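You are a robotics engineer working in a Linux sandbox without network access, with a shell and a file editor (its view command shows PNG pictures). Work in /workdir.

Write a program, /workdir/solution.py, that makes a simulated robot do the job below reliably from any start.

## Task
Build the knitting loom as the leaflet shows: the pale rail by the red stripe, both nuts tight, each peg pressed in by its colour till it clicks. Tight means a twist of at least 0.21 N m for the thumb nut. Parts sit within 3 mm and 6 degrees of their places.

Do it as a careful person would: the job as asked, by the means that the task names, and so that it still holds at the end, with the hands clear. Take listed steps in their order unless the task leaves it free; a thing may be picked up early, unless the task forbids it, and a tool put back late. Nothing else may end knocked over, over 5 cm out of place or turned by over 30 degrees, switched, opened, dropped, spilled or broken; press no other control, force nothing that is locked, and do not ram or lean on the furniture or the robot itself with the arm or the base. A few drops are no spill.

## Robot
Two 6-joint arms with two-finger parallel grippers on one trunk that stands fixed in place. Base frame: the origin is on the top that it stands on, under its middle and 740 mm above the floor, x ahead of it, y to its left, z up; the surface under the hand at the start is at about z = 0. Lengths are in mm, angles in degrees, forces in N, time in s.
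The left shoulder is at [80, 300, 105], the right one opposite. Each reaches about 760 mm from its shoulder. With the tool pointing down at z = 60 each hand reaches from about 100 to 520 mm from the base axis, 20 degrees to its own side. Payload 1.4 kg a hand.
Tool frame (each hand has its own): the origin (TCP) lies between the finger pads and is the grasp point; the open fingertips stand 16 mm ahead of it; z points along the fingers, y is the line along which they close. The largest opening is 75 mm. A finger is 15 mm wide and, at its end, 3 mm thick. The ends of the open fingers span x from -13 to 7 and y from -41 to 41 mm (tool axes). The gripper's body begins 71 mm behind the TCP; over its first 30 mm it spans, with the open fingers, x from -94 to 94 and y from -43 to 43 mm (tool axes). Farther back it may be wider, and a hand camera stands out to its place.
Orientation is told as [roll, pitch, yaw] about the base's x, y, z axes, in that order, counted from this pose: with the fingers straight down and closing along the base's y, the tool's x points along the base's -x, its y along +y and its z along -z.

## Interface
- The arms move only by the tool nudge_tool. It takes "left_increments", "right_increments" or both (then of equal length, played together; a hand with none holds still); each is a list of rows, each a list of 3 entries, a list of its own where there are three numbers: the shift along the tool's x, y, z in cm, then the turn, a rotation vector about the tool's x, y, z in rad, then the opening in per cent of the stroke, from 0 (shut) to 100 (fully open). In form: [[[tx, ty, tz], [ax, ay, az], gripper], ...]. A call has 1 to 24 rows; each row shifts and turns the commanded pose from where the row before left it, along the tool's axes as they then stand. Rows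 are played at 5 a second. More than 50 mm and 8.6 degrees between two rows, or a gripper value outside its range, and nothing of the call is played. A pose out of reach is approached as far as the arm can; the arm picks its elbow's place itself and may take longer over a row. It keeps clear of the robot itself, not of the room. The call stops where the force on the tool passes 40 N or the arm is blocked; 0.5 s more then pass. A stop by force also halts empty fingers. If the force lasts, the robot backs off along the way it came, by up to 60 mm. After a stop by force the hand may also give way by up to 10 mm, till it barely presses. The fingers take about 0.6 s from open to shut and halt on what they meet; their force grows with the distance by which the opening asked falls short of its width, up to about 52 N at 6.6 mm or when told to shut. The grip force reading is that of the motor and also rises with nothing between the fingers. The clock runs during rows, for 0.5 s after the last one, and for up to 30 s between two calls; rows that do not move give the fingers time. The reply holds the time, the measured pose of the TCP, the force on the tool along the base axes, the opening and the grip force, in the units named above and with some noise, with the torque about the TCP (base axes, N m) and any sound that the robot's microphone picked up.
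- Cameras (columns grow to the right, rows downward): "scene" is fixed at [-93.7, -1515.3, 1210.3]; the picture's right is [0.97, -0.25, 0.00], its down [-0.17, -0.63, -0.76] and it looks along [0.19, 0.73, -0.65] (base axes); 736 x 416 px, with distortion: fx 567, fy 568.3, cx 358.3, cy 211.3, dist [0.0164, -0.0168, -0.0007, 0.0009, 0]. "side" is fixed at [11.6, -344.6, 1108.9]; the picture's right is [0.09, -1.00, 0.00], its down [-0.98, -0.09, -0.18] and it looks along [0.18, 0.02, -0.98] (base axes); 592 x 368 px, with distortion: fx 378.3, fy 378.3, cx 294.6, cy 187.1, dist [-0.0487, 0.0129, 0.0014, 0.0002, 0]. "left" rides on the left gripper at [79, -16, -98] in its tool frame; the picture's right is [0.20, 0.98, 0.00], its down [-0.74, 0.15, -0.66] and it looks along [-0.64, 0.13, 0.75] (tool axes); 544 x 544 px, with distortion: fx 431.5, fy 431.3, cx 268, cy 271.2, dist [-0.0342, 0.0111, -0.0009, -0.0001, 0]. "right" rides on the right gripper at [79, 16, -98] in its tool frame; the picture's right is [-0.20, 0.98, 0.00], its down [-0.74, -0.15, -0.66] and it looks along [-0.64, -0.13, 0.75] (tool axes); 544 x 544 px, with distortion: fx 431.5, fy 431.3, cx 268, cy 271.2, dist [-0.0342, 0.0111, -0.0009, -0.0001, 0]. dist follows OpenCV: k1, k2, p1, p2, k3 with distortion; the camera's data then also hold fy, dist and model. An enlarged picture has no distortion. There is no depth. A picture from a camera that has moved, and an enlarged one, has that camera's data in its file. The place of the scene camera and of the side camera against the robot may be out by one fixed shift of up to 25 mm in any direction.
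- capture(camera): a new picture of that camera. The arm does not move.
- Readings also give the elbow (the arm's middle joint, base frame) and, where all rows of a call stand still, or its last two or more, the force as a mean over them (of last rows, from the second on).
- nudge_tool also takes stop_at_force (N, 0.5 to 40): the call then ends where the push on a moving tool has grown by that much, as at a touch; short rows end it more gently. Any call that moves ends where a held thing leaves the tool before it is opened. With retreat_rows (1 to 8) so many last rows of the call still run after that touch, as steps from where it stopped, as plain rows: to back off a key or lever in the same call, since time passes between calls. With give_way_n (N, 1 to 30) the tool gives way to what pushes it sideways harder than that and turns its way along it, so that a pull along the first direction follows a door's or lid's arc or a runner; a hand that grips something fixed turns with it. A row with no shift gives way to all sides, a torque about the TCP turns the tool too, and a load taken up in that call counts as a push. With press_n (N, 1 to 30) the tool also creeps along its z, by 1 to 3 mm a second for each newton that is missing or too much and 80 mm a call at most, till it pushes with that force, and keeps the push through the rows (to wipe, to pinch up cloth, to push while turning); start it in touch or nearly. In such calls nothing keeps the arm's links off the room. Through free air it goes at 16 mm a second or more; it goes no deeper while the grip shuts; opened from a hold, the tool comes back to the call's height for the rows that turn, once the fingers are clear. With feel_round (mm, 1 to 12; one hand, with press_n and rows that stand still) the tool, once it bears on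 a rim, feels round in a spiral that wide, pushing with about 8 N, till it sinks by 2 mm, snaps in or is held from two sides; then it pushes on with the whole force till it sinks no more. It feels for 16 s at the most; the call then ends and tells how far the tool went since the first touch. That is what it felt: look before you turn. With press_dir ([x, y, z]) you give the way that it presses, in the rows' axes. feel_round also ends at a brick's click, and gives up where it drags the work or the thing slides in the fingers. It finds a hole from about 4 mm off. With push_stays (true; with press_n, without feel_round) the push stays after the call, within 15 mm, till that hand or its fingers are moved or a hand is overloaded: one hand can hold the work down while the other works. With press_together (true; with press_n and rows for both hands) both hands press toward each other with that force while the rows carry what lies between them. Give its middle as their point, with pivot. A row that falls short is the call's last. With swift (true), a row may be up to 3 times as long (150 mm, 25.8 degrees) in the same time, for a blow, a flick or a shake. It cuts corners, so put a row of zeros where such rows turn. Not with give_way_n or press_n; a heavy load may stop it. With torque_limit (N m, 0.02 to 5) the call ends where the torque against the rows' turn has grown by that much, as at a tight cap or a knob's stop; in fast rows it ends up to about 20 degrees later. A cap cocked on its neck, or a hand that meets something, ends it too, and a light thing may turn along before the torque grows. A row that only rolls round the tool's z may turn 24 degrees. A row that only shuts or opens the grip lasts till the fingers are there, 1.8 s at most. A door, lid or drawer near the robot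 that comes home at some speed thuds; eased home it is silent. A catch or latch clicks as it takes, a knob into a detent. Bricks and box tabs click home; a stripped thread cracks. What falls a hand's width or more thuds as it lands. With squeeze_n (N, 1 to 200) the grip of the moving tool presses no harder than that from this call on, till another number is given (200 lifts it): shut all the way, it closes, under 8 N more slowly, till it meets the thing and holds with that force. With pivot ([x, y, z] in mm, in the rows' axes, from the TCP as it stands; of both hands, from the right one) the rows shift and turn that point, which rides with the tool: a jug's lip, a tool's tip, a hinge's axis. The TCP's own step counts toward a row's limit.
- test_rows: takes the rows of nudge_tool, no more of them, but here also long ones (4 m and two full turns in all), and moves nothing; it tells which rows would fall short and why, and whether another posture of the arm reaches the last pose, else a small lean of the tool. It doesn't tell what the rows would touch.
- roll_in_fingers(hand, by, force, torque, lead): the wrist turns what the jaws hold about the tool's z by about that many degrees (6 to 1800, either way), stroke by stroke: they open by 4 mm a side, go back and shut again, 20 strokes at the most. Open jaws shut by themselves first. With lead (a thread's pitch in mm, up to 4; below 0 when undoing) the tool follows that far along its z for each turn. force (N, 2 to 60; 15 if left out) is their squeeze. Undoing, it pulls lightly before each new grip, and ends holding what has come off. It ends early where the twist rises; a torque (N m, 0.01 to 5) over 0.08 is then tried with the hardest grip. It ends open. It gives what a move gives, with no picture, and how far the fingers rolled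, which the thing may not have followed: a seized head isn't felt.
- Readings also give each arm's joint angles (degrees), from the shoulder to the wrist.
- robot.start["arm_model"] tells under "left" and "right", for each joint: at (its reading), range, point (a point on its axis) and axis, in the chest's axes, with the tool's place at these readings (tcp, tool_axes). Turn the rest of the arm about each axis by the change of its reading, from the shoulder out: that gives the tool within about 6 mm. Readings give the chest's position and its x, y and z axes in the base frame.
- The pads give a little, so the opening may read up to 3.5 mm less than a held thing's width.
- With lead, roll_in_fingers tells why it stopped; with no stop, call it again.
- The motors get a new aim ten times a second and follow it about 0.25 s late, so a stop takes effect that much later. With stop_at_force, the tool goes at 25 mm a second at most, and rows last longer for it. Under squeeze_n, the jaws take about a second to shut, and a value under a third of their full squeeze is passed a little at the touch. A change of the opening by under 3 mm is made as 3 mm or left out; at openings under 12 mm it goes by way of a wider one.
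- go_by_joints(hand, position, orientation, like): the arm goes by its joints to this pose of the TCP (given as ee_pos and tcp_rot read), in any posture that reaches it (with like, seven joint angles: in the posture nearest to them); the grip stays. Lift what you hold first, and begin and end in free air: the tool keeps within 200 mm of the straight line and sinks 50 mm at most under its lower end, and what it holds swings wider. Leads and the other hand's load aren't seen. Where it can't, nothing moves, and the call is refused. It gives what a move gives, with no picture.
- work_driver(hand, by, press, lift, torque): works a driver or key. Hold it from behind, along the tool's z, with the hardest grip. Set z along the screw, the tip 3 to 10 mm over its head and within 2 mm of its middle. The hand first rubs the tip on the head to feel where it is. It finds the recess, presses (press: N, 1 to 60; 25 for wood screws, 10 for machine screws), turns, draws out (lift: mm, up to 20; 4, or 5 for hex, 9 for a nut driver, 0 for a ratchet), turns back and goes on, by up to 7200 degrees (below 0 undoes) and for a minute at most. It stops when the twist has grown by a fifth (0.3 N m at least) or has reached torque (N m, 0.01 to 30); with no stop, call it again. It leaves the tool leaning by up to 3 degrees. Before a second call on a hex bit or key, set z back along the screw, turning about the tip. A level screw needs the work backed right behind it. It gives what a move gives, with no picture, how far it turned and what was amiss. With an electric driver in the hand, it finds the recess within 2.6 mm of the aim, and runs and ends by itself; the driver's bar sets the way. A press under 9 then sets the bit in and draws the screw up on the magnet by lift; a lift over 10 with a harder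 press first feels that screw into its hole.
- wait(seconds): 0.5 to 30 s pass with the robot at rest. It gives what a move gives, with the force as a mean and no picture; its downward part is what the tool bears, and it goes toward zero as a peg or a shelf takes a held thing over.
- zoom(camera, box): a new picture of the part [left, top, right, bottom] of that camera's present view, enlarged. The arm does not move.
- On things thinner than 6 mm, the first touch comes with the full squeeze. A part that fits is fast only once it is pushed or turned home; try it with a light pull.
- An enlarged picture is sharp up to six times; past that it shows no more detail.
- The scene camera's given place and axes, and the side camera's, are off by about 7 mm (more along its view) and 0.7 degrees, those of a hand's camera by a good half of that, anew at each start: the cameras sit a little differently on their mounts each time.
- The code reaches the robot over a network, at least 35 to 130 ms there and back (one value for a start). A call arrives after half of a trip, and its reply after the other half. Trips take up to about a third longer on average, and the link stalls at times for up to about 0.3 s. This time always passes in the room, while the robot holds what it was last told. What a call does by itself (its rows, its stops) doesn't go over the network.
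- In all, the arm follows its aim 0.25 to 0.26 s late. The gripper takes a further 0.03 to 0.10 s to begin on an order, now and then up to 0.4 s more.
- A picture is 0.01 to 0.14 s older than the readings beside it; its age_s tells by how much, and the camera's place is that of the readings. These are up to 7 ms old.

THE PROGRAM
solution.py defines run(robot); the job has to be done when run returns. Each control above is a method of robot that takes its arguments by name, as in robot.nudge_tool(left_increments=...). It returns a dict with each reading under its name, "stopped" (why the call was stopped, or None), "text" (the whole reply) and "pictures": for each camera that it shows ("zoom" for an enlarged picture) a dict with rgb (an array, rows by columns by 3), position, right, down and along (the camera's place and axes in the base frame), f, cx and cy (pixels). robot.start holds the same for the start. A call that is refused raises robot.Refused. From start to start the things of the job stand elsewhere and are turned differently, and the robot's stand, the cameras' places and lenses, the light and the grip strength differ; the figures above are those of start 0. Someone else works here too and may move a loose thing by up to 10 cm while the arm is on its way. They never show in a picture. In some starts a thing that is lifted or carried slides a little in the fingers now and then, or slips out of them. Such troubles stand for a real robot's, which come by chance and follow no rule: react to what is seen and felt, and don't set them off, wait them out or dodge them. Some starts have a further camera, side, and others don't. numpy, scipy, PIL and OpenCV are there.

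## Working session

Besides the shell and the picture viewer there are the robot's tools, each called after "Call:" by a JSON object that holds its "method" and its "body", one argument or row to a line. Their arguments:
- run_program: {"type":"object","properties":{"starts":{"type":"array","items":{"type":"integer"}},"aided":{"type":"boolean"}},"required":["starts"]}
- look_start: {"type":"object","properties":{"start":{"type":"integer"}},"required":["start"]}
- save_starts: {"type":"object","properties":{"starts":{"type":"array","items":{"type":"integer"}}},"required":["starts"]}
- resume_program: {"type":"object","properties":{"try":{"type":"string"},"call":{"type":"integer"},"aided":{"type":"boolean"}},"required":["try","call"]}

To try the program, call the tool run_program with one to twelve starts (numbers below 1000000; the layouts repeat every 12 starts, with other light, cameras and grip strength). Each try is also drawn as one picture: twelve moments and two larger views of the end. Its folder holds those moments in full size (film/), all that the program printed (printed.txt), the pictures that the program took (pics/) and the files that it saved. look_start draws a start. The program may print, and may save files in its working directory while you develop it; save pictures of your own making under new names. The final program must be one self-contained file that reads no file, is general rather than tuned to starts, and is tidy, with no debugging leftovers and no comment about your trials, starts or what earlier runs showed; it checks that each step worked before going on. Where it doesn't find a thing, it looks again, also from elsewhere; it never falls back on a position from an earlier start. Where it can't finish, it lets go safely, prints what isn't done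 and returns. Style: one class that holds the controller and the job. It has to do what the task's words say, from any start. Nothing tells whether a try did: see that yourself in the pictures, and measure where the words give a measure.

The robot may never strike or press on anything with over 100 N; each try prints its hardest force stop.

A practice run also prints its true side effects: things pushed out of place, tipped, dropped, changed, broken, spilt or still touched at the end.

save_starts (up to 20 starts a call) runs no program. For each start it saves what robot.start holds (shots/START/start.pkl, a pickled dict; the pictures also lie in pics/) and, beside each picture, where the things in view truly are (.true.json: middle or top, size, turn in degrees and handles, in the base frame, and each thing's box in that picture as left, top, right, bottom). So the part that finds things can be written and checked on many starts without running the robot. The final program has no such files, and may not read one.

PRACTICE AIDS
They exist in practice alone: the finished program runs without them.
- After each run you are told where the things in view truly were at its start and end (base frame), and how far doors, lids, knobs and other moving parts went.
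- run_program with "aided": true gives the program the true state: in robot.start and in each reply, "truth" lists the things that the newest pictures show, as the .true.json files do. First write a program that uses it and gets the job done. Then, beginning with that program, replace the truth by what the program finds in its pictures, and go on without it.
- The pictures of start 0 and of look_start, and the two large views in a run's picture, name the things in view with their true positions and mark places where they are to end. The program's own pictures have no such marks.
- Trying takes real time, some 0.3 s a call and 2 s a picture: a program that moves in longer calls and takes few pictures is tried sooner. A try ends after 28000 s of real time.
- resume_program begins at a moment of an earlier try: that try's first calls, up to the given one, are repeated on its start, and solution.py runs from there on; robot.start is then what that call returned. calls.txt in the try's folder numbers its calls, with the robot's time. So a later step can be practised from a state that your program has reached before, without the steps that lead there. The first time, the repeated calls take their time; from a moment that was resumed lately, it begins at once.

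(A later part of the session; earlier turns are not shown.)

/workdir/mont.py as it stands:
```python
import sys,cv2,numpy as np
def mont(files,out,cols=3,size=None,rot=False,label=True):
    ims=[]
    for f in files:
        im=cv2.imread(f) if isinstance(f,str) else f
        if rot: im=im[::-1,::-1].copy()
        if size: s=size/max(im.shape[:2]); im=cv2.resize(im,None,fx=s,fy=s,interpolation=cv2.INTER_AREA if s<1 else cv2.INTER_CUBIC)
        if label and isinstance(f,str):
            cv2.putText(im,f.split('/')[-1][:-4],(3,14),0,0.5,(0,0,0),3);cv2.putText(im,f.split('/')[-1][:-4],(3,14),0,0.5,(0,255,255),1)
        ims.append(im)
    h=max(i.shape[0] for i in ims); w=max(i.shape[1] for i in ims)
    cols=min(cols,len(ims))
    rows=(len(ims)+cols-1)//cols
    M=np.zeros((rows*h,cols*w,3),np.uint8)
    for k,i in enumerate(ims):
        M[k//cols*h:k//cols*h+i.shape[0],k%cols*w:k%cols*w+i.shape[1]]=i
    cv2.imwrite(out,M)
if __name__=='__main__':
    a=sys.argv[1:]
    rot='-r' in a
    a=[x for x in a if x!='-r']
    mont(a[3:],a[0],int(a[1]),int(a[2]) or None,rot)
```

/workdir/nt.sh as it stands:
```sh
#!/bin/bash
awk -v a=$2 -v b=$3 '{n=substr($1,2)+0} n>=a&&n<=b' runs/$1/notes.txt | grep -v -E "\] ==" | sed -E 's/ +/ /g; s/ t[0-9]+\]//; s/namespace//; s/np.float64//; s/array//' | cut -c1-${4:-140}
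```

View /workdir/runs/030_start167/film.png

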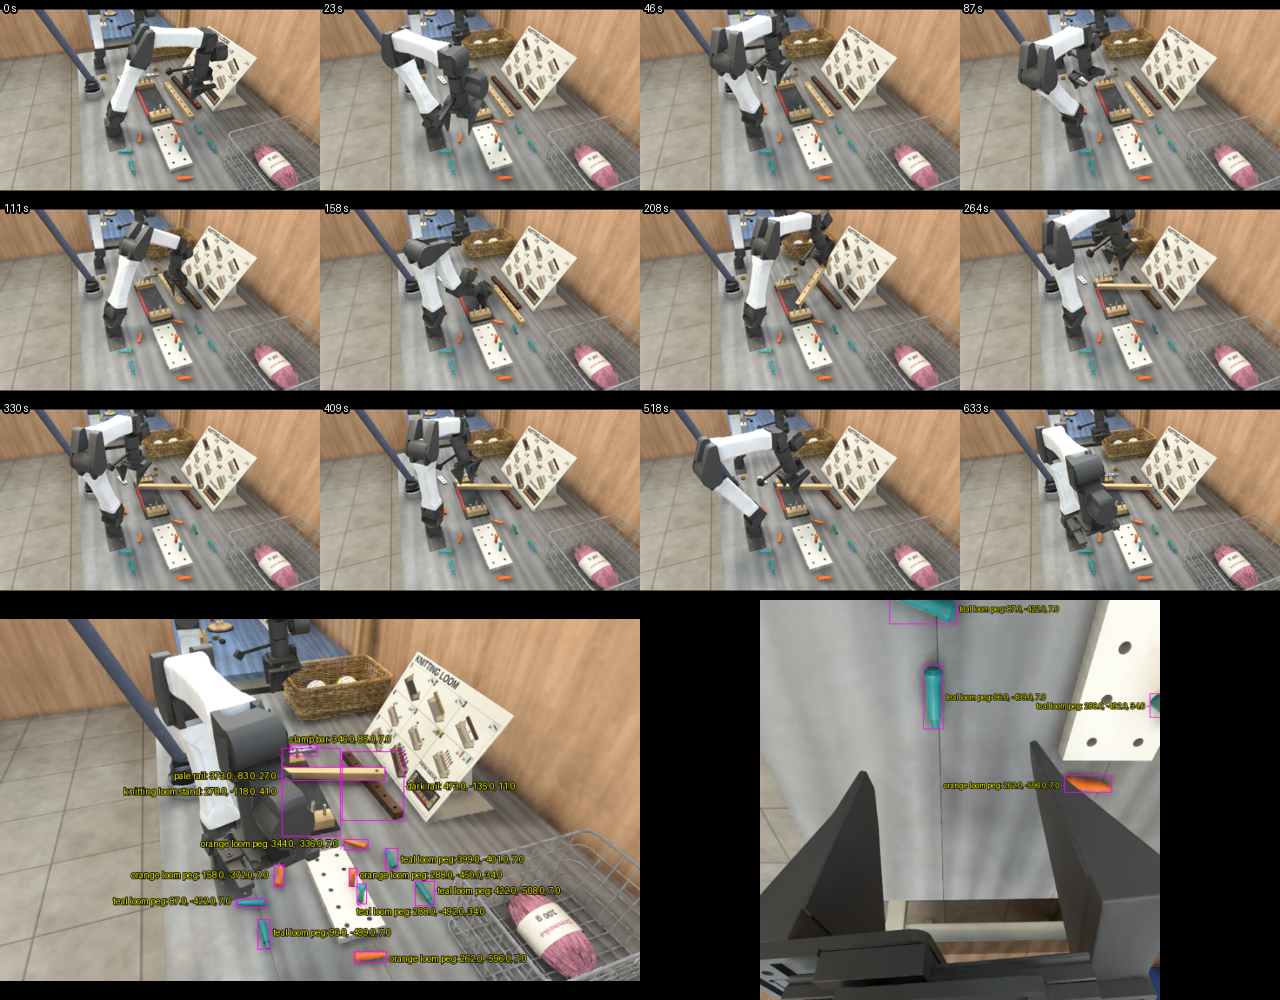

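```bash
cd /workdir && cat ov.sh dev/tr.py; python3 dev/tr.py 030_start167 40 200 pale,knitting; ./ov.sh 030_start167 60 205 4 450
```

```text
#!/bin/bash
# ov.sh RUN from to [cols size]
f=$(ls runs/$1/ov_*.jpg | awk -v a=$2 -v b=$3 '{split($0,p,"ov_"); n=substr(p[2],1,4)+0} n>=a&&n<=b')
python3 mont.py v/a.png ${4:-3} ${5:-500} $f
import sys,pickle
run,a,b,word=sys.argv[1],int(sys.argv[2]),int(sys.argv[3]),sys.argv[4]
off=int(sys.argv[5]) if len(sys.argv)>5 else 0
log=pickle.load(open(f'/workdir/runs/{run}/log.pkl','rb'));last=None
for i,(n,k,r) in enumerate(log,1+off):
    if a<=i<=b and r.get('truth'):
        T=[(t['name'][:4],*[int(x) for x in t['centre']],int(t['yaw']),t['tilt']) for t in r['truth'] if any(w in t['name'] for w in word.split(',')) and ('peg' not in t['name'] or t['centre'][2]>40 or 'all' in word)]
        if T!=last: print(i,T)
        last=T
40 [('knit', 280, -150, 41, -90, 0), ('pale', 408, -187, 11, -88, 0)]
66 [('knit', 280, -150, 41, -90, 0), ('pale', 405, -93, 11, -87, 0)]
94 [('knit', 280, -150, 41, -90, 0), ('pale', 405, -93, 11, -88, 0)]
95 [('knit', 280, -150, 41, -90, 0), ('pale', 406, -92, 38, -88, 0)]
96 [('knit', 280, -150, 41, -90, 0), ('pale', 405, -92, 38, -88, 0)]
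97 [('knit', 280, -150, 41, -90, 0), ('pale', 404, -93, 39, -88, 0)]
114 [('knit', 280, -150, 41, -90, 0), ('pale', 486, -110, 183, -145, 26)]
115 [('knit', 280, -150, 41, -90, 0), ('pale', 436, -220, 171, 102, 56)]
116 [('knit', 280, -150, 41, -90, 0), ('pale', 423, -231, 39, 93, 61)]
117 [('knit', 280, -150, 41, -90, 0), ('pale', 421, -233, 20, 92, 61)]
118 [('knit', 280, -150, 41, -90, 0), ('pale', 422, -233, 18, 92, 61)]
119 [('knit', 280, -150, 41, -90, 0), ('pale', 424, -233, 17, 92, 62)]
120 [('knit', 280, -150, 41, -90, 0), ('pale', 424, -233, 17, 92, 64)]
121 [('knit', 280, -150, 41, -90, 0), ('pale', 439, -232, 11, 92, 0)]
152 [('knit', 280, -150, 41, -90, 0), ('pale', 441, -231, 37, 92, 1)]
153 [('knit', 280, -150, 41, -90, 0), ('pale', 440, -231, 38, 92, 0)]
154 [('knit', 280, -150, 41, -90, 0), ('pale', 439, -231, 38, 92, 0)]
158 [('knit', 280, -150, 41, -90, 0), ('pale', 396, -157, 110, 33, 30)]
159 [('knit', 278, -137, 41, -91, 0), ('pale', 345, -122, 80, -37, 36)]
160 [('knit', 278, -118, 41, -92, 0), ('pale', 373, -83, 27, -25, 176)]
```

View /workdir/v/a.png

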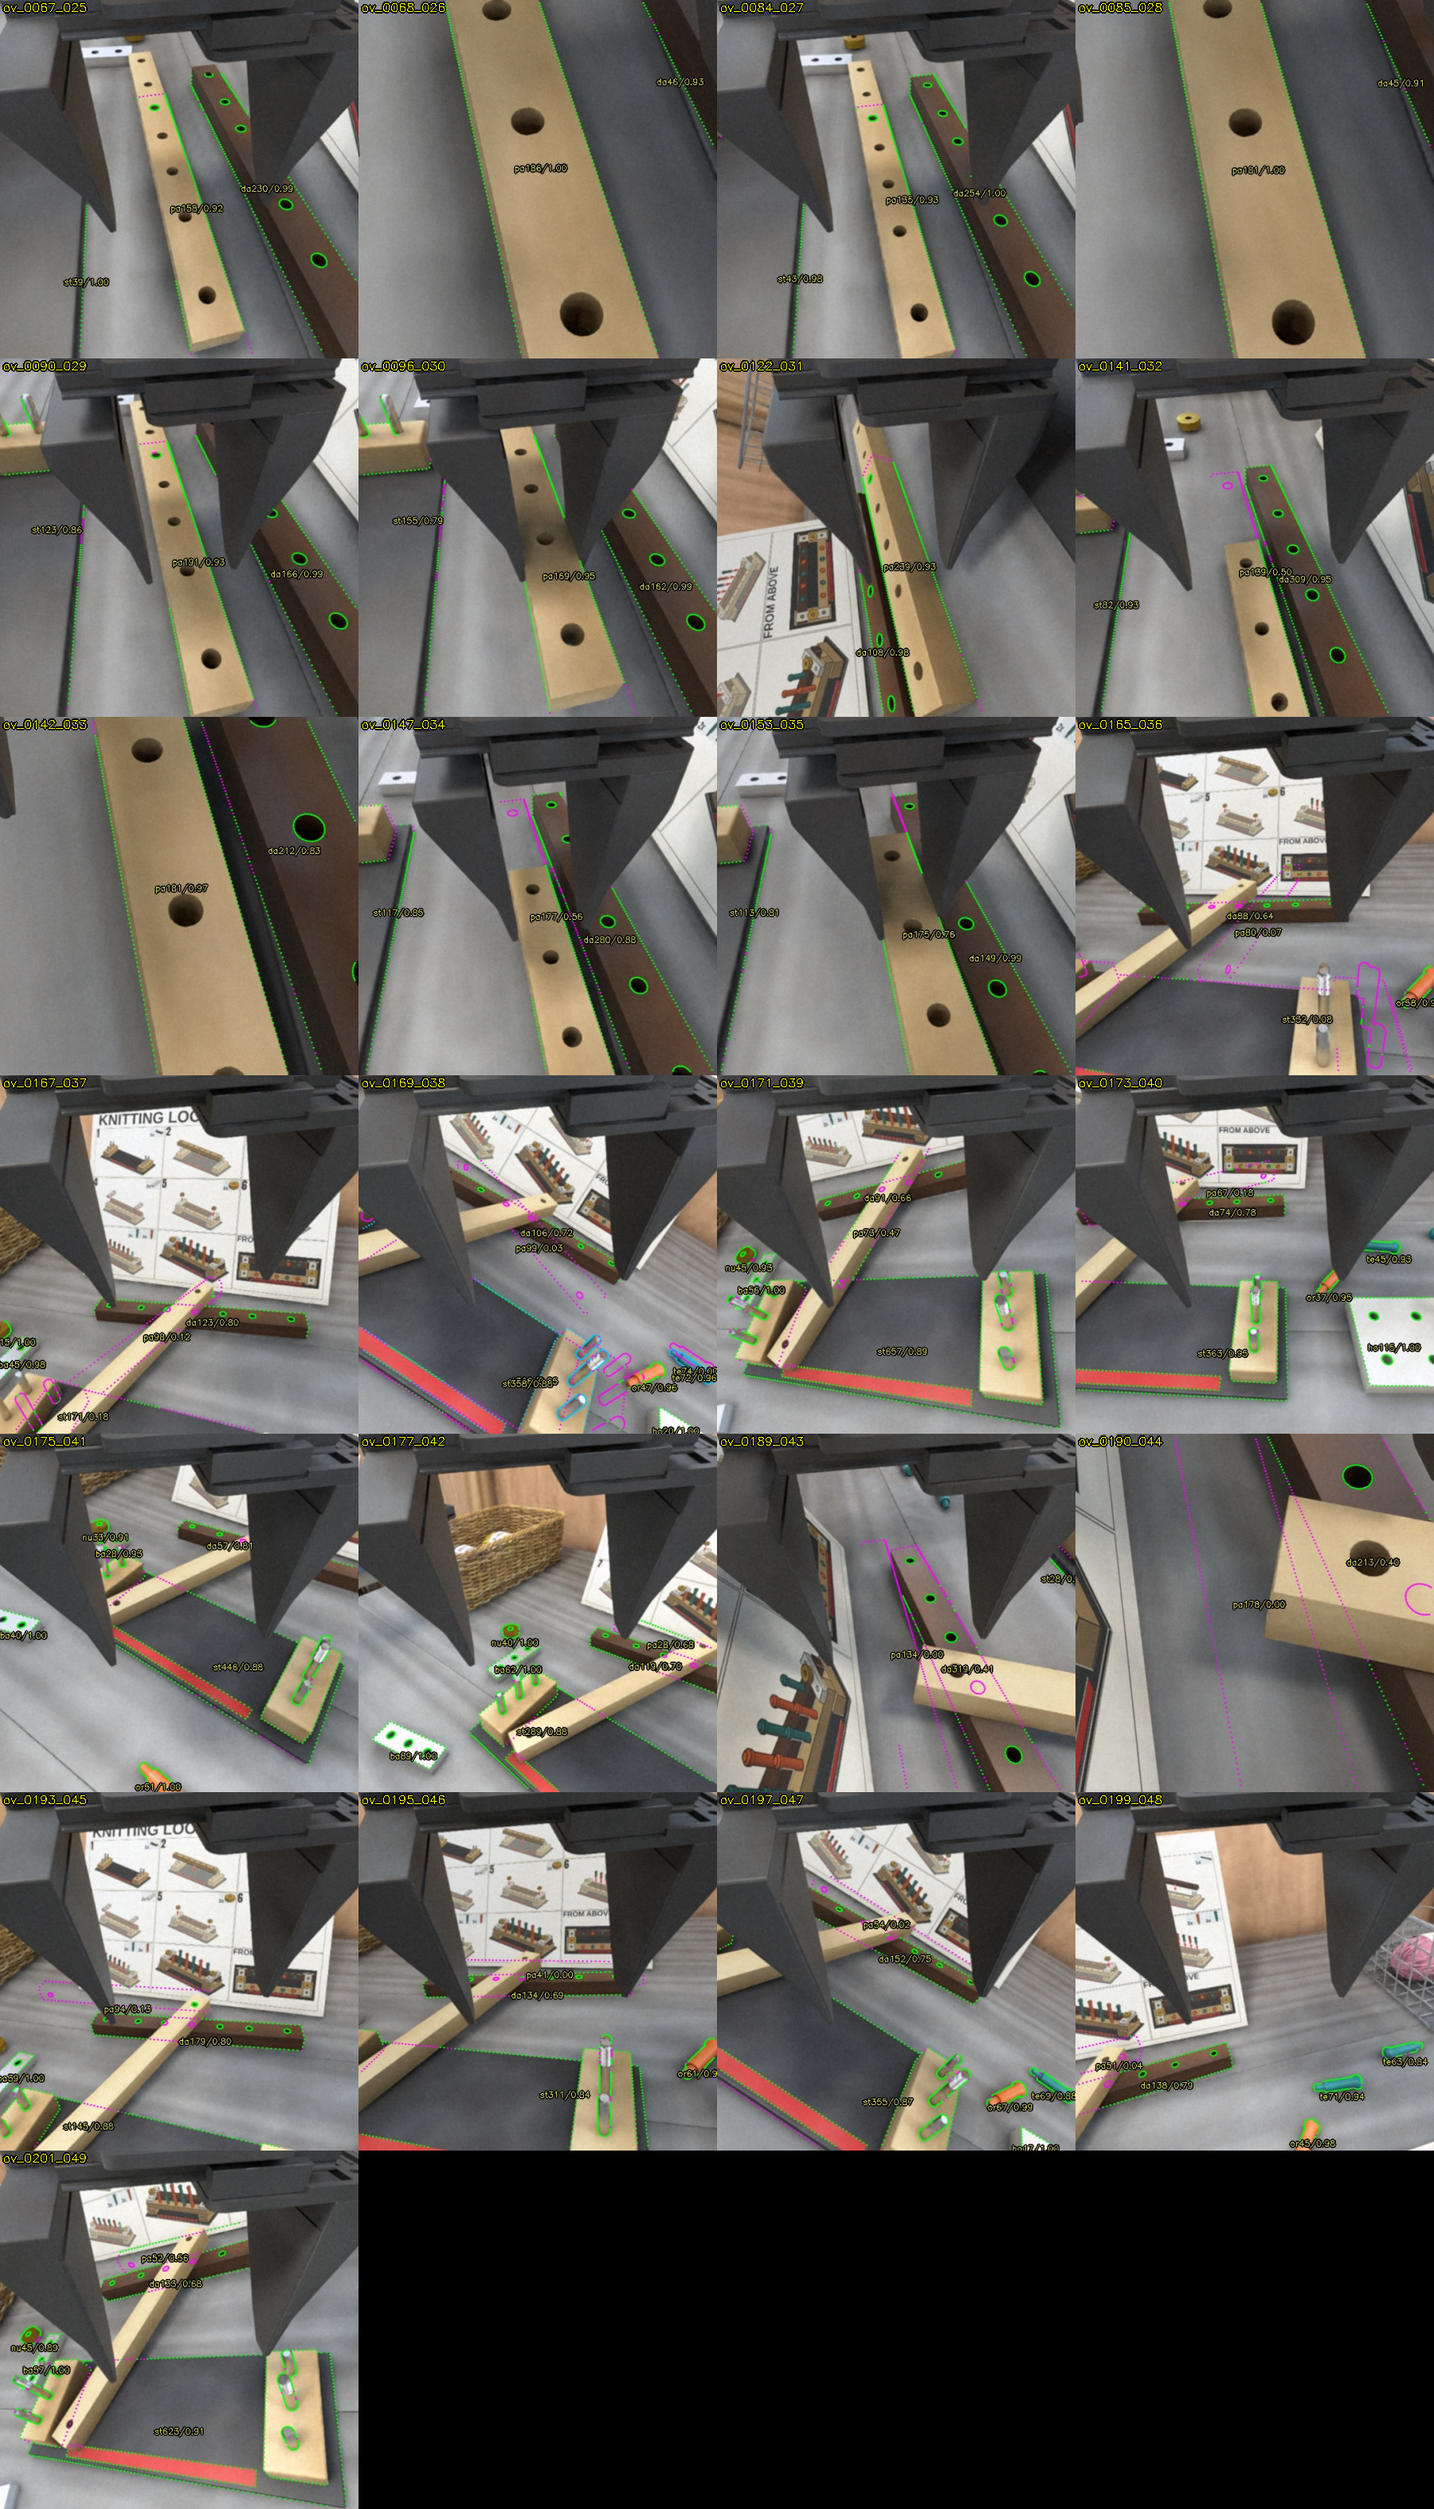

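```bash
cd /workdir && ./nt.sh 030_start157 355 530 170 | head -40;  ./nt.sh 030_start157 825 930 170; python3 dev/tr.py 030_start157 360 1000 thumb | tail -32;  python3 mont.py v/a.png 4 450 $(ls runs/030_start157/ov_0{37,38}*.jpg | head -2) $(ls runs/030_start157/ov_08[3-9]*.jpg | head -14)
```

```text
[359 at grip [-0.16 -0.18 0.38 -0.09 0.08 -0.09] [-1.8, 0.1, 1.7]
[362 held 28.3 [-0.1 -0.12 10.65] [-0.27 -0.01 -0.96]
[365 place risk 0.86
[365 put down [338.95 10.58 22.4 ]
[367 DROP nut 5 [338.02 9.17 45.96]
[367 TROUBLE test drop nut
[378 pick nut [338.39 6.71 7.5 ] 0.06 (spot=([ 0., 0., 12.]), width=29.5, opening=43.5, heading=20, lean=0, skew=0, cant=0, direct=True, cost=0.0)
[383 TROUBLE a pose is out of reach
[392 pick nut [338.39 6.71 7.5 ] 3.06 (spot=([ 0., 0., 12.]), width=29.5, opening=43.5, heading=20, lean=0, skew=0, cant=0, direct=True, cost=0.0)
[397 TROUBLE a pose is out of reach
[406 pick nut [338.4 6.7 7.5] 3.06 (spot=([ 0., 0., 12.]), width=29.5, opening=43.5, heading=20, lean=0, skew=0, cant=0, direct=True, cost=0.0)
[411 TROUBLE a pose is out of reach
[420 pick nut [338.4 6.7 7.5] 3.07 (spot=([ 0., 0., 12.]), width=29.5, opening=43.5, heading=20, lean=0, skew=0, cant=0, direct=True, cost=0.0)
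[425 TROUBLE a pose is out of reach
[434 pick nut [338.39 6.71 7.5 ] 3.06 (spot=([ 0., 0., 12.]), width=29.5, opening=43.5, heading=20, lean=0, skew=0, cant=0, direct=True, cost=0.0)
[439 TROUBLE a pose is out of reach
[448 pick nut [338.4 6.71 7.5 ] 3.06 (spot=([ 0., 0., 12.]), width=29.5, opening=43.5, heading=20, lean=0, skew=0, cant=0, direct=True, cost=0.0)
[453 TROUBLE a pose is out of reach
[462 pick nut [338.39 6.71 7.5 ] 3.06 (spot=([ 0., 0., 12.]), width=29.5, opening=43.5, heading=20, lean=0, skew=0, cant=0, direct=True, cost=0.0)
[467 TROUBLE a pose is out of reach
[476 pick nut [338.39 6.71 7.5 ] 3.06 (spot=([ 0., 0., 12.]), width=29.5, opening=43.5, heading=20, lean=0, skew=0, cant=0, direct=True, cost=0.0)
[481 TROUBLE a pose is out of reach
[490 pick nut [338.38 6.71 7.5 ] 3.06 (spot=([ 0., 0., 12.]), width=29.5, opening=43.5, heading=20, lean=0, skew=0, cant=0, direct=True, cost=0.0)
[498 TROUBLE a nut part was not where it had been
[508 pick nut [245.03 38.04 7.5 ] 0.04 (spot=([ 0., 0., 12.]), width=29.5, opening=43.5, heading=40, lean=0, skew=0, cant=0, direct=True, cost=0.0)
[521 at grip [-0.43 0.77 -0.2 -0.02 0.15 -0.09] [-0.4, -0.2, 2.0]
[524 held 28.3 [-0.98 -0.08 8.73] [-0.01 0. -1. ]
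[526 DROP nut 2 [245.8 32.32 87.1 ]
[526 TROUBLE test drop nut
[827 held 28.3 [ 0.34 -0.02 9.79] [-0. -0.01 -1. ]
[828 !! nudge_tool ['heard: thud']
[829 DROP nut 6 [ 308.25 -102.75 133.3 ]
[829 TROUBLE test drop nut
[857 pick nut [300.71 -48.78 7.5 ] 0.09 (spot=([ 0., 0., 12.]), width=29.5, opening=43.5, heading=80, lean=0, skew=0, cant=0, direct=True, cost=0.0)
[878 TROUBLE a nut part was not where it had been
[886 pick nut [300.54 -48.57 7.53] 0.09 (spot=([ 0., 0., 12.]), width=29.5, opening=43.5, heading=80, lean=0, skew=0, cant=0, direct=True, cost=0.0)
[905 TROUBLE a nut part was not where it had been
[912 pick nut [300.56 -48.56 7.54] 0.09 (spot=([ 0., 0., 12.]), width=29.5, opening=43.5, heading=80, lean=0, skew=0, cant=0, direct=True, cost=0.0)
[922 surprise bar stand 12.77 297 0.93 [-0.71 0.31 0.67 -0.08 0.05 0.26]
360 [('thum', 249, 236, 8, 77, 0)]
664 [('thum', 249, 239, 8, 78, 0)]
665 [('thum', 231, 222, 24, 78, 1)]
666 [('thum', 231, 222, 23, 78, 1)]
683 [('thum', 225, 206, 8, 80, 0)]
708 [('thum', 225, 209, 9, 80, 0)]
709 [('thum', 219, 191, 30, 80, 1)]
710 [('thum', 218, 190, 30, 80, 1)]
725 [('thum', 177, 96, 29, 99, 2)]
726 [('thum', 177, 98, 16, 99, 1)]
727 [('thum', 177, 99, 12, 99, 1)]
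728 [('thum', 177, 99, 8, 99, 1)]
729 [('thum', 177, 100, 8, 99, 0)]
749 [('thum', 177, 99, 8, 100, 0)]
750 [('thum', 177, 100, 39, 100, 0)]
751 [('thum', 177, 99, 39, 100, 0)]
752 [('thum', 177, 98, 39, 100, 0)]
767 [('thum', 176, 100, 8, 84, 0)]
792 [('thum', 177, 100, 8, 83, 0)]
793 [('thum', 177, 101, 36, 83, 0)]
794 [('thum', 177, 99, 37, 83, 1)]
795 [('thum', 274, -14, 8, 69, 0)]
826 [('thum', 275, -13, 35, 69, 0)]
827 [('thum', 274, -14, 35, 69, 0)]
828 [('thum', 288, -48, 8, 70, 0)]
```

View /workdir/v/a.png

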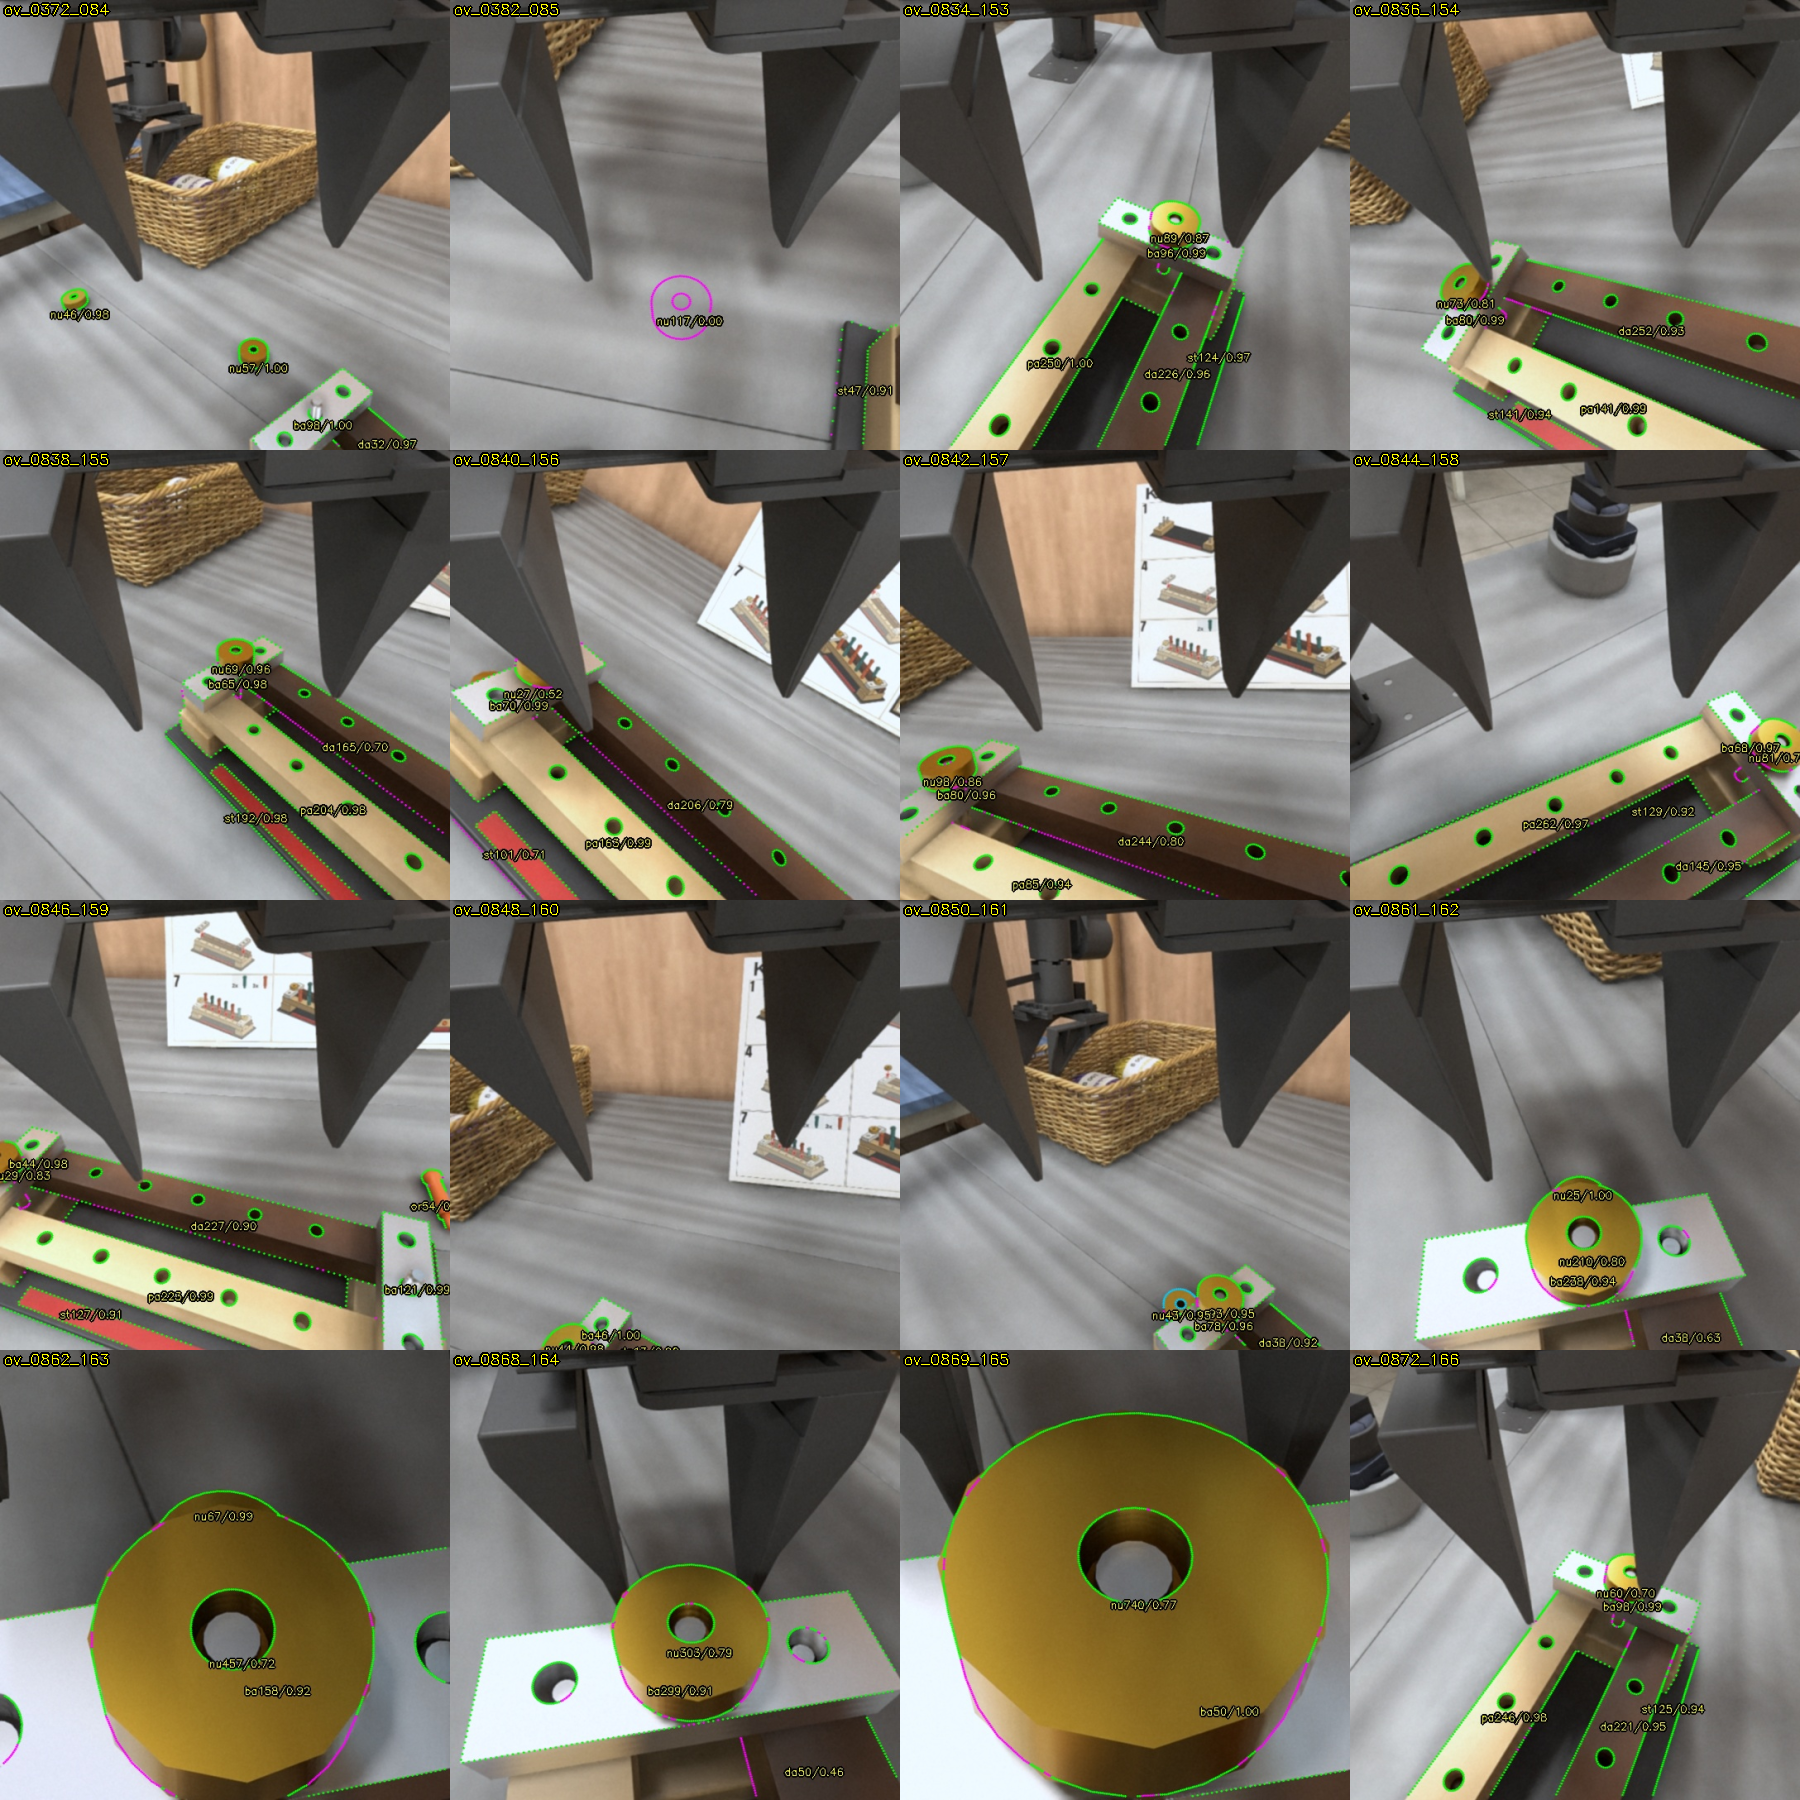

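```bash
cd /workdir && ./nt.sh 030_start166 640 760 170; ./nt.sh 030_start165 125 300 150; ./nt.sh 030_start161 68 240 150; ./nt.sh 030_start164 105 330 150; ./nt.sh 030_start156 570 600; ls runs/030_start166/film
```

```text
[642 at grip [-0.03 -0.72 -0.72 -0.18 -0.08 0.01] [0.2, 0.3, 1.8]
[645 held 28.9 [-0.85 0.23 8.5 ] [ 0. 0. -1.]
[646 !! nudge_tool ['heard: thud']
[647 DROP nut 7 [270.63 8.93 120.63]
[647 TROUBLE test drop nut
[749 TROUBLE the right thumb nut is nowhere to be seen
[127 at grip [0.65 0.46 0.73 0.16 0.09 0.04] [-0.8, -1.0, 1.3]
[130 held 25.8 [-0.24 -0.49 9.55] [-0.01 -0. -1. ]
[132 DROP pale 6 [ 284.32 -241.95 112.24]
[132 TROUBLE test drop pale
[137 TWIN pale 222 0.34 119 0.85 95 90
[137 surprise pale table 131.47 119 0.85 [45.85 8.56 -0.23 0.03 0.02 2.76]
[145 pick pale [ 329.72 -232.64 13.01] 4.61 (spot=([-0., -7., 11.]), width=22, opening=36, heading=180, lean=0, skew=0, cant=0, direct=False, cost=0.0
[149 surprise pale table 20.09 142 0.83 [ 1.57 0.75 0.32 -0.01 -0.03 -0.28]
[157 at grip [ 0.35 -0.49 -0.39 0.07 0.1 0.07] [-0.2, -0.8, 1.4]
[158 !! nudge_tool ['stopped in row 1 (right hand): the force on the tool passed its limit at 40 N (the readings are from after the stop); the command
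[158 TROUBLE stopped in row 1 (right hand): the force on the tool passed its limit at 40 N (the readings are from after the stop); the commanded pose 
[168 pick pale [ 331.13 -231.36 12.88] 4.71 (spot=([ 0., -7., 11.]), width=22, opening=36, heading=0, lean=0, skew=0, cant=0, direct=False, cost=0.0)
[173 surprise stand table 13.4 277 0.75 [ 0.96 0.99 1.01 0.08 0.04 -0.68]
[173 surprise pale table 59.18 127 0.95 [-0.03 -0.98 0.48 0.07 -0.03 0.81]
[173 surprise dark table 20.3 167 0.99 [ 0.23 0.85 -0.4 -0.18 -0.02 0.47]
[174 surprise stand table 30.13 72 0.99 [ 0.8 0.03 -0.14 0.09 0.02 0.38]
[179 surprise stand table 13.22 251 0.93 [-0.13 2.45 1.07 -0.13 0.18 -0.05]
[182 at grip [-0.14 0.49 -0.72 -0.1 0.07 -0.15] [0.8, 0.1, 0.9]
[185 surprise dark table 21.56 283 0.99 [ 1.13 0.8 0.16 0.06 -0.08 0.19]
[185 held 21.8 [-1.12 -0.52 8.64] [-0. 1. 0.]
[187 place risk 4.93
[187 put down [ 132.97 -567.45 24.21]
[195 TWIN pale 336 0.25 254 1.0 82 180
[204 pick pale [ 143.96 -568.72 11. ] 4.0 (spot=([0., 0., 4.]), width=26, opening=40, heading=0, lean=0, skew=0, cant=0, direct=False, cost=0.0)
[217 at grip [ 0.17 -0.59 0.32 -0.22 0.16 -0.11] [0.2, 0.0, 1.6]
[220 held 25.8 [ 0.87 -0.36 9.25] [ 0. -0. 1.]
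[223 place risk 2.82
[223 put down [ 132.74 -569.6 24.68]
[238 pick pale [ 137.26 -569.35 12.99] 4.0 (spot=([-0., 7., 11.]), width=22, opening=36, heading=180, lean=0, skew=0, cant=0, direct=False, cost=0.0)
[251 at grip [-0.14 -0.34 -0.19 -0.16 0.12 -0.12] [-0.4, 0.5, 2.9]
[254 held 21.8 [ 0.7 -0.4 9.25] [ 0. 1. -0.]
[259 place risk 8.51
[259 put down [136.24 99.84 24.28]
[276 pick pale [133.83 105.14 11. ] 0.37 (spot=([0. , 0. , 9.5]), width=26, opening=40, heading=180, lean=0, skew=0, cant=0, direct=True, cost=0.0)
[280 surprise bar table 22.04 79 0.99 [ 1.46 3.84 -0.47 0.52 -0.21 0.16]
[280 surprise nut table 71.28 73 0.99 [ 0.27 -2.78 -2.14 -0.29 0.02 -0.45]
[280 surprise nut table 37.14 144 0.86 [-1.94 -1.64 0.66 -0.05 0.09 0.46]
[281 TROUBLE a pale part has moved
[291 pick pale [124.9 134.61 10.96] 0.3 (spot=([0. , 0. , 9.5]), width=26, opening=40, heading=0, lean=0, skew=0, cant=0, direct=True, cost=0.0)
[69 surprise stand table 14.23 99 0.75 [ 1.26 -0.08 0.16 0.19 -0.17 0.6 ]
[69 surprise dark table 21.92 207 0.98 [ 0.5 -1.3 0.07 0.1 0.02 -0.43]
[69 held 25.9 [-1.09 0.56 8.85] [ 0. -0.01 -1. ]
[71 DROP pale 7 [ 259.46 -246.04 111.93]
[71 TROUBLE test drop pale
[83 surprise dark table 13.67 175 0.99 [ 0.8 0.66 0.53 0.04 -0.02 0.14]
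[89 pick pale [ 372.57 -233.37 10.99] 4.56 (spot=([-0., -0., 4.]), width=26, opening=40, heading=180, lean=0, skew=0, cant=0, direct=False, cost=0.0)
[93 surprise pale table 17.43 136 1.0 [-1.38 0.14 -0.47 0.05 0.06 -0. ]
[102 at grip [-0.55 -0.33 0.59 0.01 0.1 0.07] [-0.5, 0.4, 2.3]
[105 held 25.7 [0.07 0.26 9.81] [ 0. -0. 1.]
[107 place risk 5.86
[107 put down [295.14 33.26 24.43]
[120 pick pale [296.05 33.98 12.98] 4.22 (spot=([-0., 7., 11.]), width=22, opening=36, heading=180, lean=0, skew=0, cant=0, direct=False, cost=0.0)
[128 TROUBLE a pale part was not where it had been
[136 pick pale [295.54 54.28 13. ] 4.19 (spot=([ 0., 7., 11.]), width=22, opening=36, heading=180, lean=0, skew=0, cant=0, direct=False, cost=0.0)
[148 at grip [ 0.35 0.23 1.38 0.14 -0.33 -0.07] [-0.5, -0.5, 2.5]
[151 held 21.6 [ 0.67 0.23 10.82] [0. 1. 0.01]
[166 place risk 11.03
[166 put down [235.77 43.67 24.33]
[170 !! nudge_tool ['the right wrist leant on something, up to 8 N']
[171 !! nudge_tool ['the right wrist leant on something, up to 7 N']
[172 !! nudge_tool ['the right wrist leant on something, up to 8 N']
[179 pick pale [237.16 51.51 10.98] 0.31 (spot=([0. , 0. , 9.5]), width=26, opening=40, heading=180, lean=0, skew=0, cant=0, direct=True, cost=0.0)
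[183 surprise bar table 36.15 174 0.99 [1.21 1.29 0.26 0.19 0.25 0.74]
[184 surprise pale table 45.36 360 1.0 [ 0.47 0.96 -0.3 -0.07 -0.21 0.04]
[184 surprise nut table 36.34 45 0.69 [ 0.13 1.12 0.31 -0.01 -0.02 0.22]
[184 TROUBLE a pale part has moved
[192 pick pale [236.96 76.85 11. ] 0.26 (spot=([0. , 0. , 9.5]), width=26, opening=40, heading=0, lean=0, skew=0, cant=0, direct=True, cost=0.0)
[196 surprise bar table 22.24 132 1.0 [ 0.38 1.04 -0.47 -0.02 -0.01 0.17]
[206 at grip [-0.02 -0.38 -0.77 -0.09 0.01 -0.08] [-2.3, -4.5, 1.1]
[209 held 25.9 [0.12 0.06 8.74] [-0. -0.01 -1. ]
[212 attempt 0 [0. 0.]
[220 in pale [-0.55 0.12 27.4 -0.03 -0.09] 1.8
[221 in pale [-0.06 -0.16 25.33 -0.03 -0.19] 0.6
[222 down [ 0.65 0.54 0.1 -0.23 -0.19] 7.9
[226 left pale True True [ 0.37 -0.45 0.14 0.3 -0.14 0.09]
[226 STEP dark rail
[231 pick dark [ 445.93 -247.28 10.93] 0.62 (spot=([0. , 0. , 9.5]), width=26, opening=40, heading=180, lean=0, skew=0, cant=0, direct=True, cost=0.0)
[236 surprise dark table 16.09 237 0.89 [-1.31 0.45 -0.75 0.08 0.12 0.19]
[106 held 25.5 [ 0.75 -0.5 8.99] [-0.01 -0. -1. ]
[108 DROP pale 9 [ 271.25 -195.18 123.33]
[108 TROUBLE test drop pale
[113 surprise pale table 60101.28 197 0.83 [ -0. -0. -0. -179.88 -6.94 -0. ]
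[118 pick pale [ 381.6 -238.08 17.37] 4.43 (spot=([-0.12, 6.99, 11.43]), width=22, opening=36, heading=180, lean=0, skew=0, cant=0, direct=False, cost
[122 surprise dark table 27.35 195 0.94 [ 1.03 -1.46 -0.2 -0.25 -0.07 0.39]
[122 surprise orange table 63.32 66 0.58 [-0.07 1.85 -3. 0.34 0.12 0.18]
[126 surprise dark table 50.32 135 1.0 [ 2.3 1.86 1.64 0.07 -0.1 -0.35]
[126 TROUBLE a pale part was not where it had been
[132 pick pale [ 382.28 -195.9 13. ] 4.43 (spot=([ 0., 7., 11.]), width=22, opening=36, heading=0, lean=0, skew=0, cant=0, direct=False, cost=0.0)
[136 surprise pale table 22.16 135 0.96 [-0.56 -0.01 0.11 -0.02 0.01 0.83]
[136 surprise dark table 60.54 178 0.99 [-1.21 -2.45 -1.71 0.08 0.17 -0.37]
[145 at grip [ 0.45 0.14 -0.23 0.02 -0.13 -0.01] [-0.7, 0.2, 2.2]
[148 held 21.6 [ 0.45 -0.16 8.93] [ 0.01 -1. -0.01]
[155 place risk 3.66
[155 put down [ 382.6 -202.07 24.83]
[162 TWIN pale 225 0.25 184 0.8 26 180
[162 surprise dark table 50.55 76 0.63 [ 3.11 1.42 5.53 1.09 -0.58 -0.39]
[166 pick pale [ 389.35 -201.42 10.99] 4.33 (spot=([ 0., -0., 4.]), width=26, opening=40, heading=0, lean=0, skew=0, cant=0, direct=False, cost=0.0)
[170 surprise dark table 32.44 188 0.93 [-14.18 2.52 -1.12 0.11 0.09 1.89]
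[171 TROUBLE a pale part has moved
[179 pick pale [ 405.8 -212.27 10.98] 4.35 (spot=([-0., -0., 4.]), width=26, opening=40, heading=180, lean=0, skew=0, cant=0, direct=False, cost=0.0)
[191 at grip [ 0.16 0.05 0.75 0.02 -0.16 -0.19] [-0.2, 0.5, 2.5]
[194 held 25.8 [ 0.25 -0.11 9.86] [-0.02 -0.01 1. ]
[198 place risk 1.76
[198 put down [ 391.94 -204.92 27.43]
[207 surprise pale table 15.99 250 0.98 [-12.19 -2.91 1.51 0.58 -0.05 0.61]
[207 surprise dark table 34.44 199 0.95 [ 2.95 -1.26 2.56 -0.32 -0.46 -0.11]
[210 pick pale [ 391.11 -200.89 12.97] 4.64 (spot=([ 0., 7., 11.]), width=22, opening=36, heading=0, lean=0, skew=0, cant=0, direct=False, cost=0.0)
[215 surprise dark table 20.7 171 0.99 [-2.61 3.74 -0.65 0.09 0.08 -0.69]
[219 surprise dark table 37.58 123 0.93 [ 1.22 1.08 1.63 0.1 -0.06 -0.08]
[219 TROUBLE a pale part was not where it had been
[226 pick pale [ 400.88 -198.48 13. ] 4.67 (spot=([ 0., 7., 11.]), width=22, opening=36, heading=0, lean=0, skew=0, cant=0, direct=False, cost=0.0)
[230 surprise pale table 31.56 168 1.0 [ 0.61 -1.58 -0.25 -0.17 0.01 1.1 ]
[230 surprise dark table 29.15 167 0.96 [-2.93 -0.53 -1.48 -0.04 0.18 0.07]
[238 at grip [-0.05 0.32 -0.65 -0.15 -0.03 0.25] [-0.2, -0.3, 2.1]
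[241 held 21.6 [0.55 0.06 8.62] [ 0.01 -1. -0.01]
[243 place risk 2.2
[243 put down [ 392.49 -200.12 25.25]
[250 surprise dark table 26.83 84 0.61 [ 1.93 0.73 3.56 0.77 -0.34 -0.29]
[254 pick pale [ 402.27 -201.33 11. ] 0.39 (spot=([0. , 0. , 9.5]), width=26, opening=40, heading=0, lean=0, skew=0, cant=0, direct=True, cost=0.0)
[258 surprise dark table 19.01 200 0.87 [-9.29 0.66 -0.86 0.07 0.1 0.88]
[259 surprise pale table 29.09 368 1.0 [ 0.81 0.51 -1.38 0.14 0.29 0.23]
[259 TROUBLE a pale part has moved
[267 pick pale [ 424.27 -205.86 10.95] 0.72 (spot=([0. , 0. , 9.5]), width=26, opening=36, heading=180, lean=0, skew=0, cant=0, direct=True, cost=0.0)
[272 surprise pale table 12.43 369 1.0 [-0.15 0.33 -0.6 0.09 0.4 0.17]
[281 at grip [ 0.28 1.37 0.13 0.18 -0.23 -0.1 ] [-0.4, -0.3, 2.1]
[283 !! nudge_tool ['stopped in row 3 (right hand): the held thing left the tool; the commanded pose is now the measured one']
[283 TROUBLE stopped in row 3 (right hand): the held thing left the tool; the commanded pose is now the measured one
[288 surprise dark table 25.34 91 0.97 [ 0.67 0.69 1.53 0.18 -0.04 -0.12]
[293 pick pale [ 425.7 -203.54 11. ] 0.53 (spot=([0. , 0. , 9.5]), width=26, opening=36, heading=180, lean=0, skew=0, cant=0, direct=True, cost=0.0)
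[297 surprise pale table 24.23 309 0.94 [ 0.38 -2.12 0.13 -0.13 0.06 0.97]
[297 surprise dark table 25.4 201 0.94 [-2.03 -0.3 -0.07 0.17 0.04 -0.38]
[298 surprise pale table 28.52 369 1.0 [ 0.03 0.38 -0.89 0.17 0.37 0.38]
[306 at grip [-0.56 -0.75 -0.82 -0.13 0.35 -0.24] [-5.4, -2.1, -0.8]
[309 surprise dark table 15.6 78 0.9 [ 1.98 0.74 1.31 0.1 -0.26 0.06]
[309 held 25.8 [-0.67 -0.47 9.53] [ 0.02 0.01 -1. ]
[311 surprise dark table 81.74 71 1.0 [ 2.52 -2.19 1.52 0.1 -0.06 -0.65]
[311 attempt 0 [0. 0.]
[323 in pale [ 0.3 -0.4 29.69 -0.1 0.1 ] 8.9
[323 attempt 1 [0. 0.]
[577 at grip [ 0.02 0.26 0.12 -0.07 -0.02 0.13] [-0.5, -0.8, 2.3]
[582 TROUBLE the held part doesn't show in the fingers
[583 !! nudge_tool ['stopped in row 1 (right hand): the held thing left the tool; the commanded pose is now the measured one']
[583 TROUBLE stopped in row 1 (right hand): the held thing left the tool; the commanded pose is now the measured one
[594 pick nut [46.03 88. 7.5 ] 0.1 (spot=([ 0., 0., 12.]), width=29.5, opening=43.5, heading=120, lean=0, skew=0, cant=0, direct=True, cost=
00_0s.png
01_34s.png
02_89s.png
03_130s.png
04_184s.png
05_259s.png
06_400s.png
07_558s.png
08_727s.png
09_853s.png
10_1001s.png
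11_1116s.png
```

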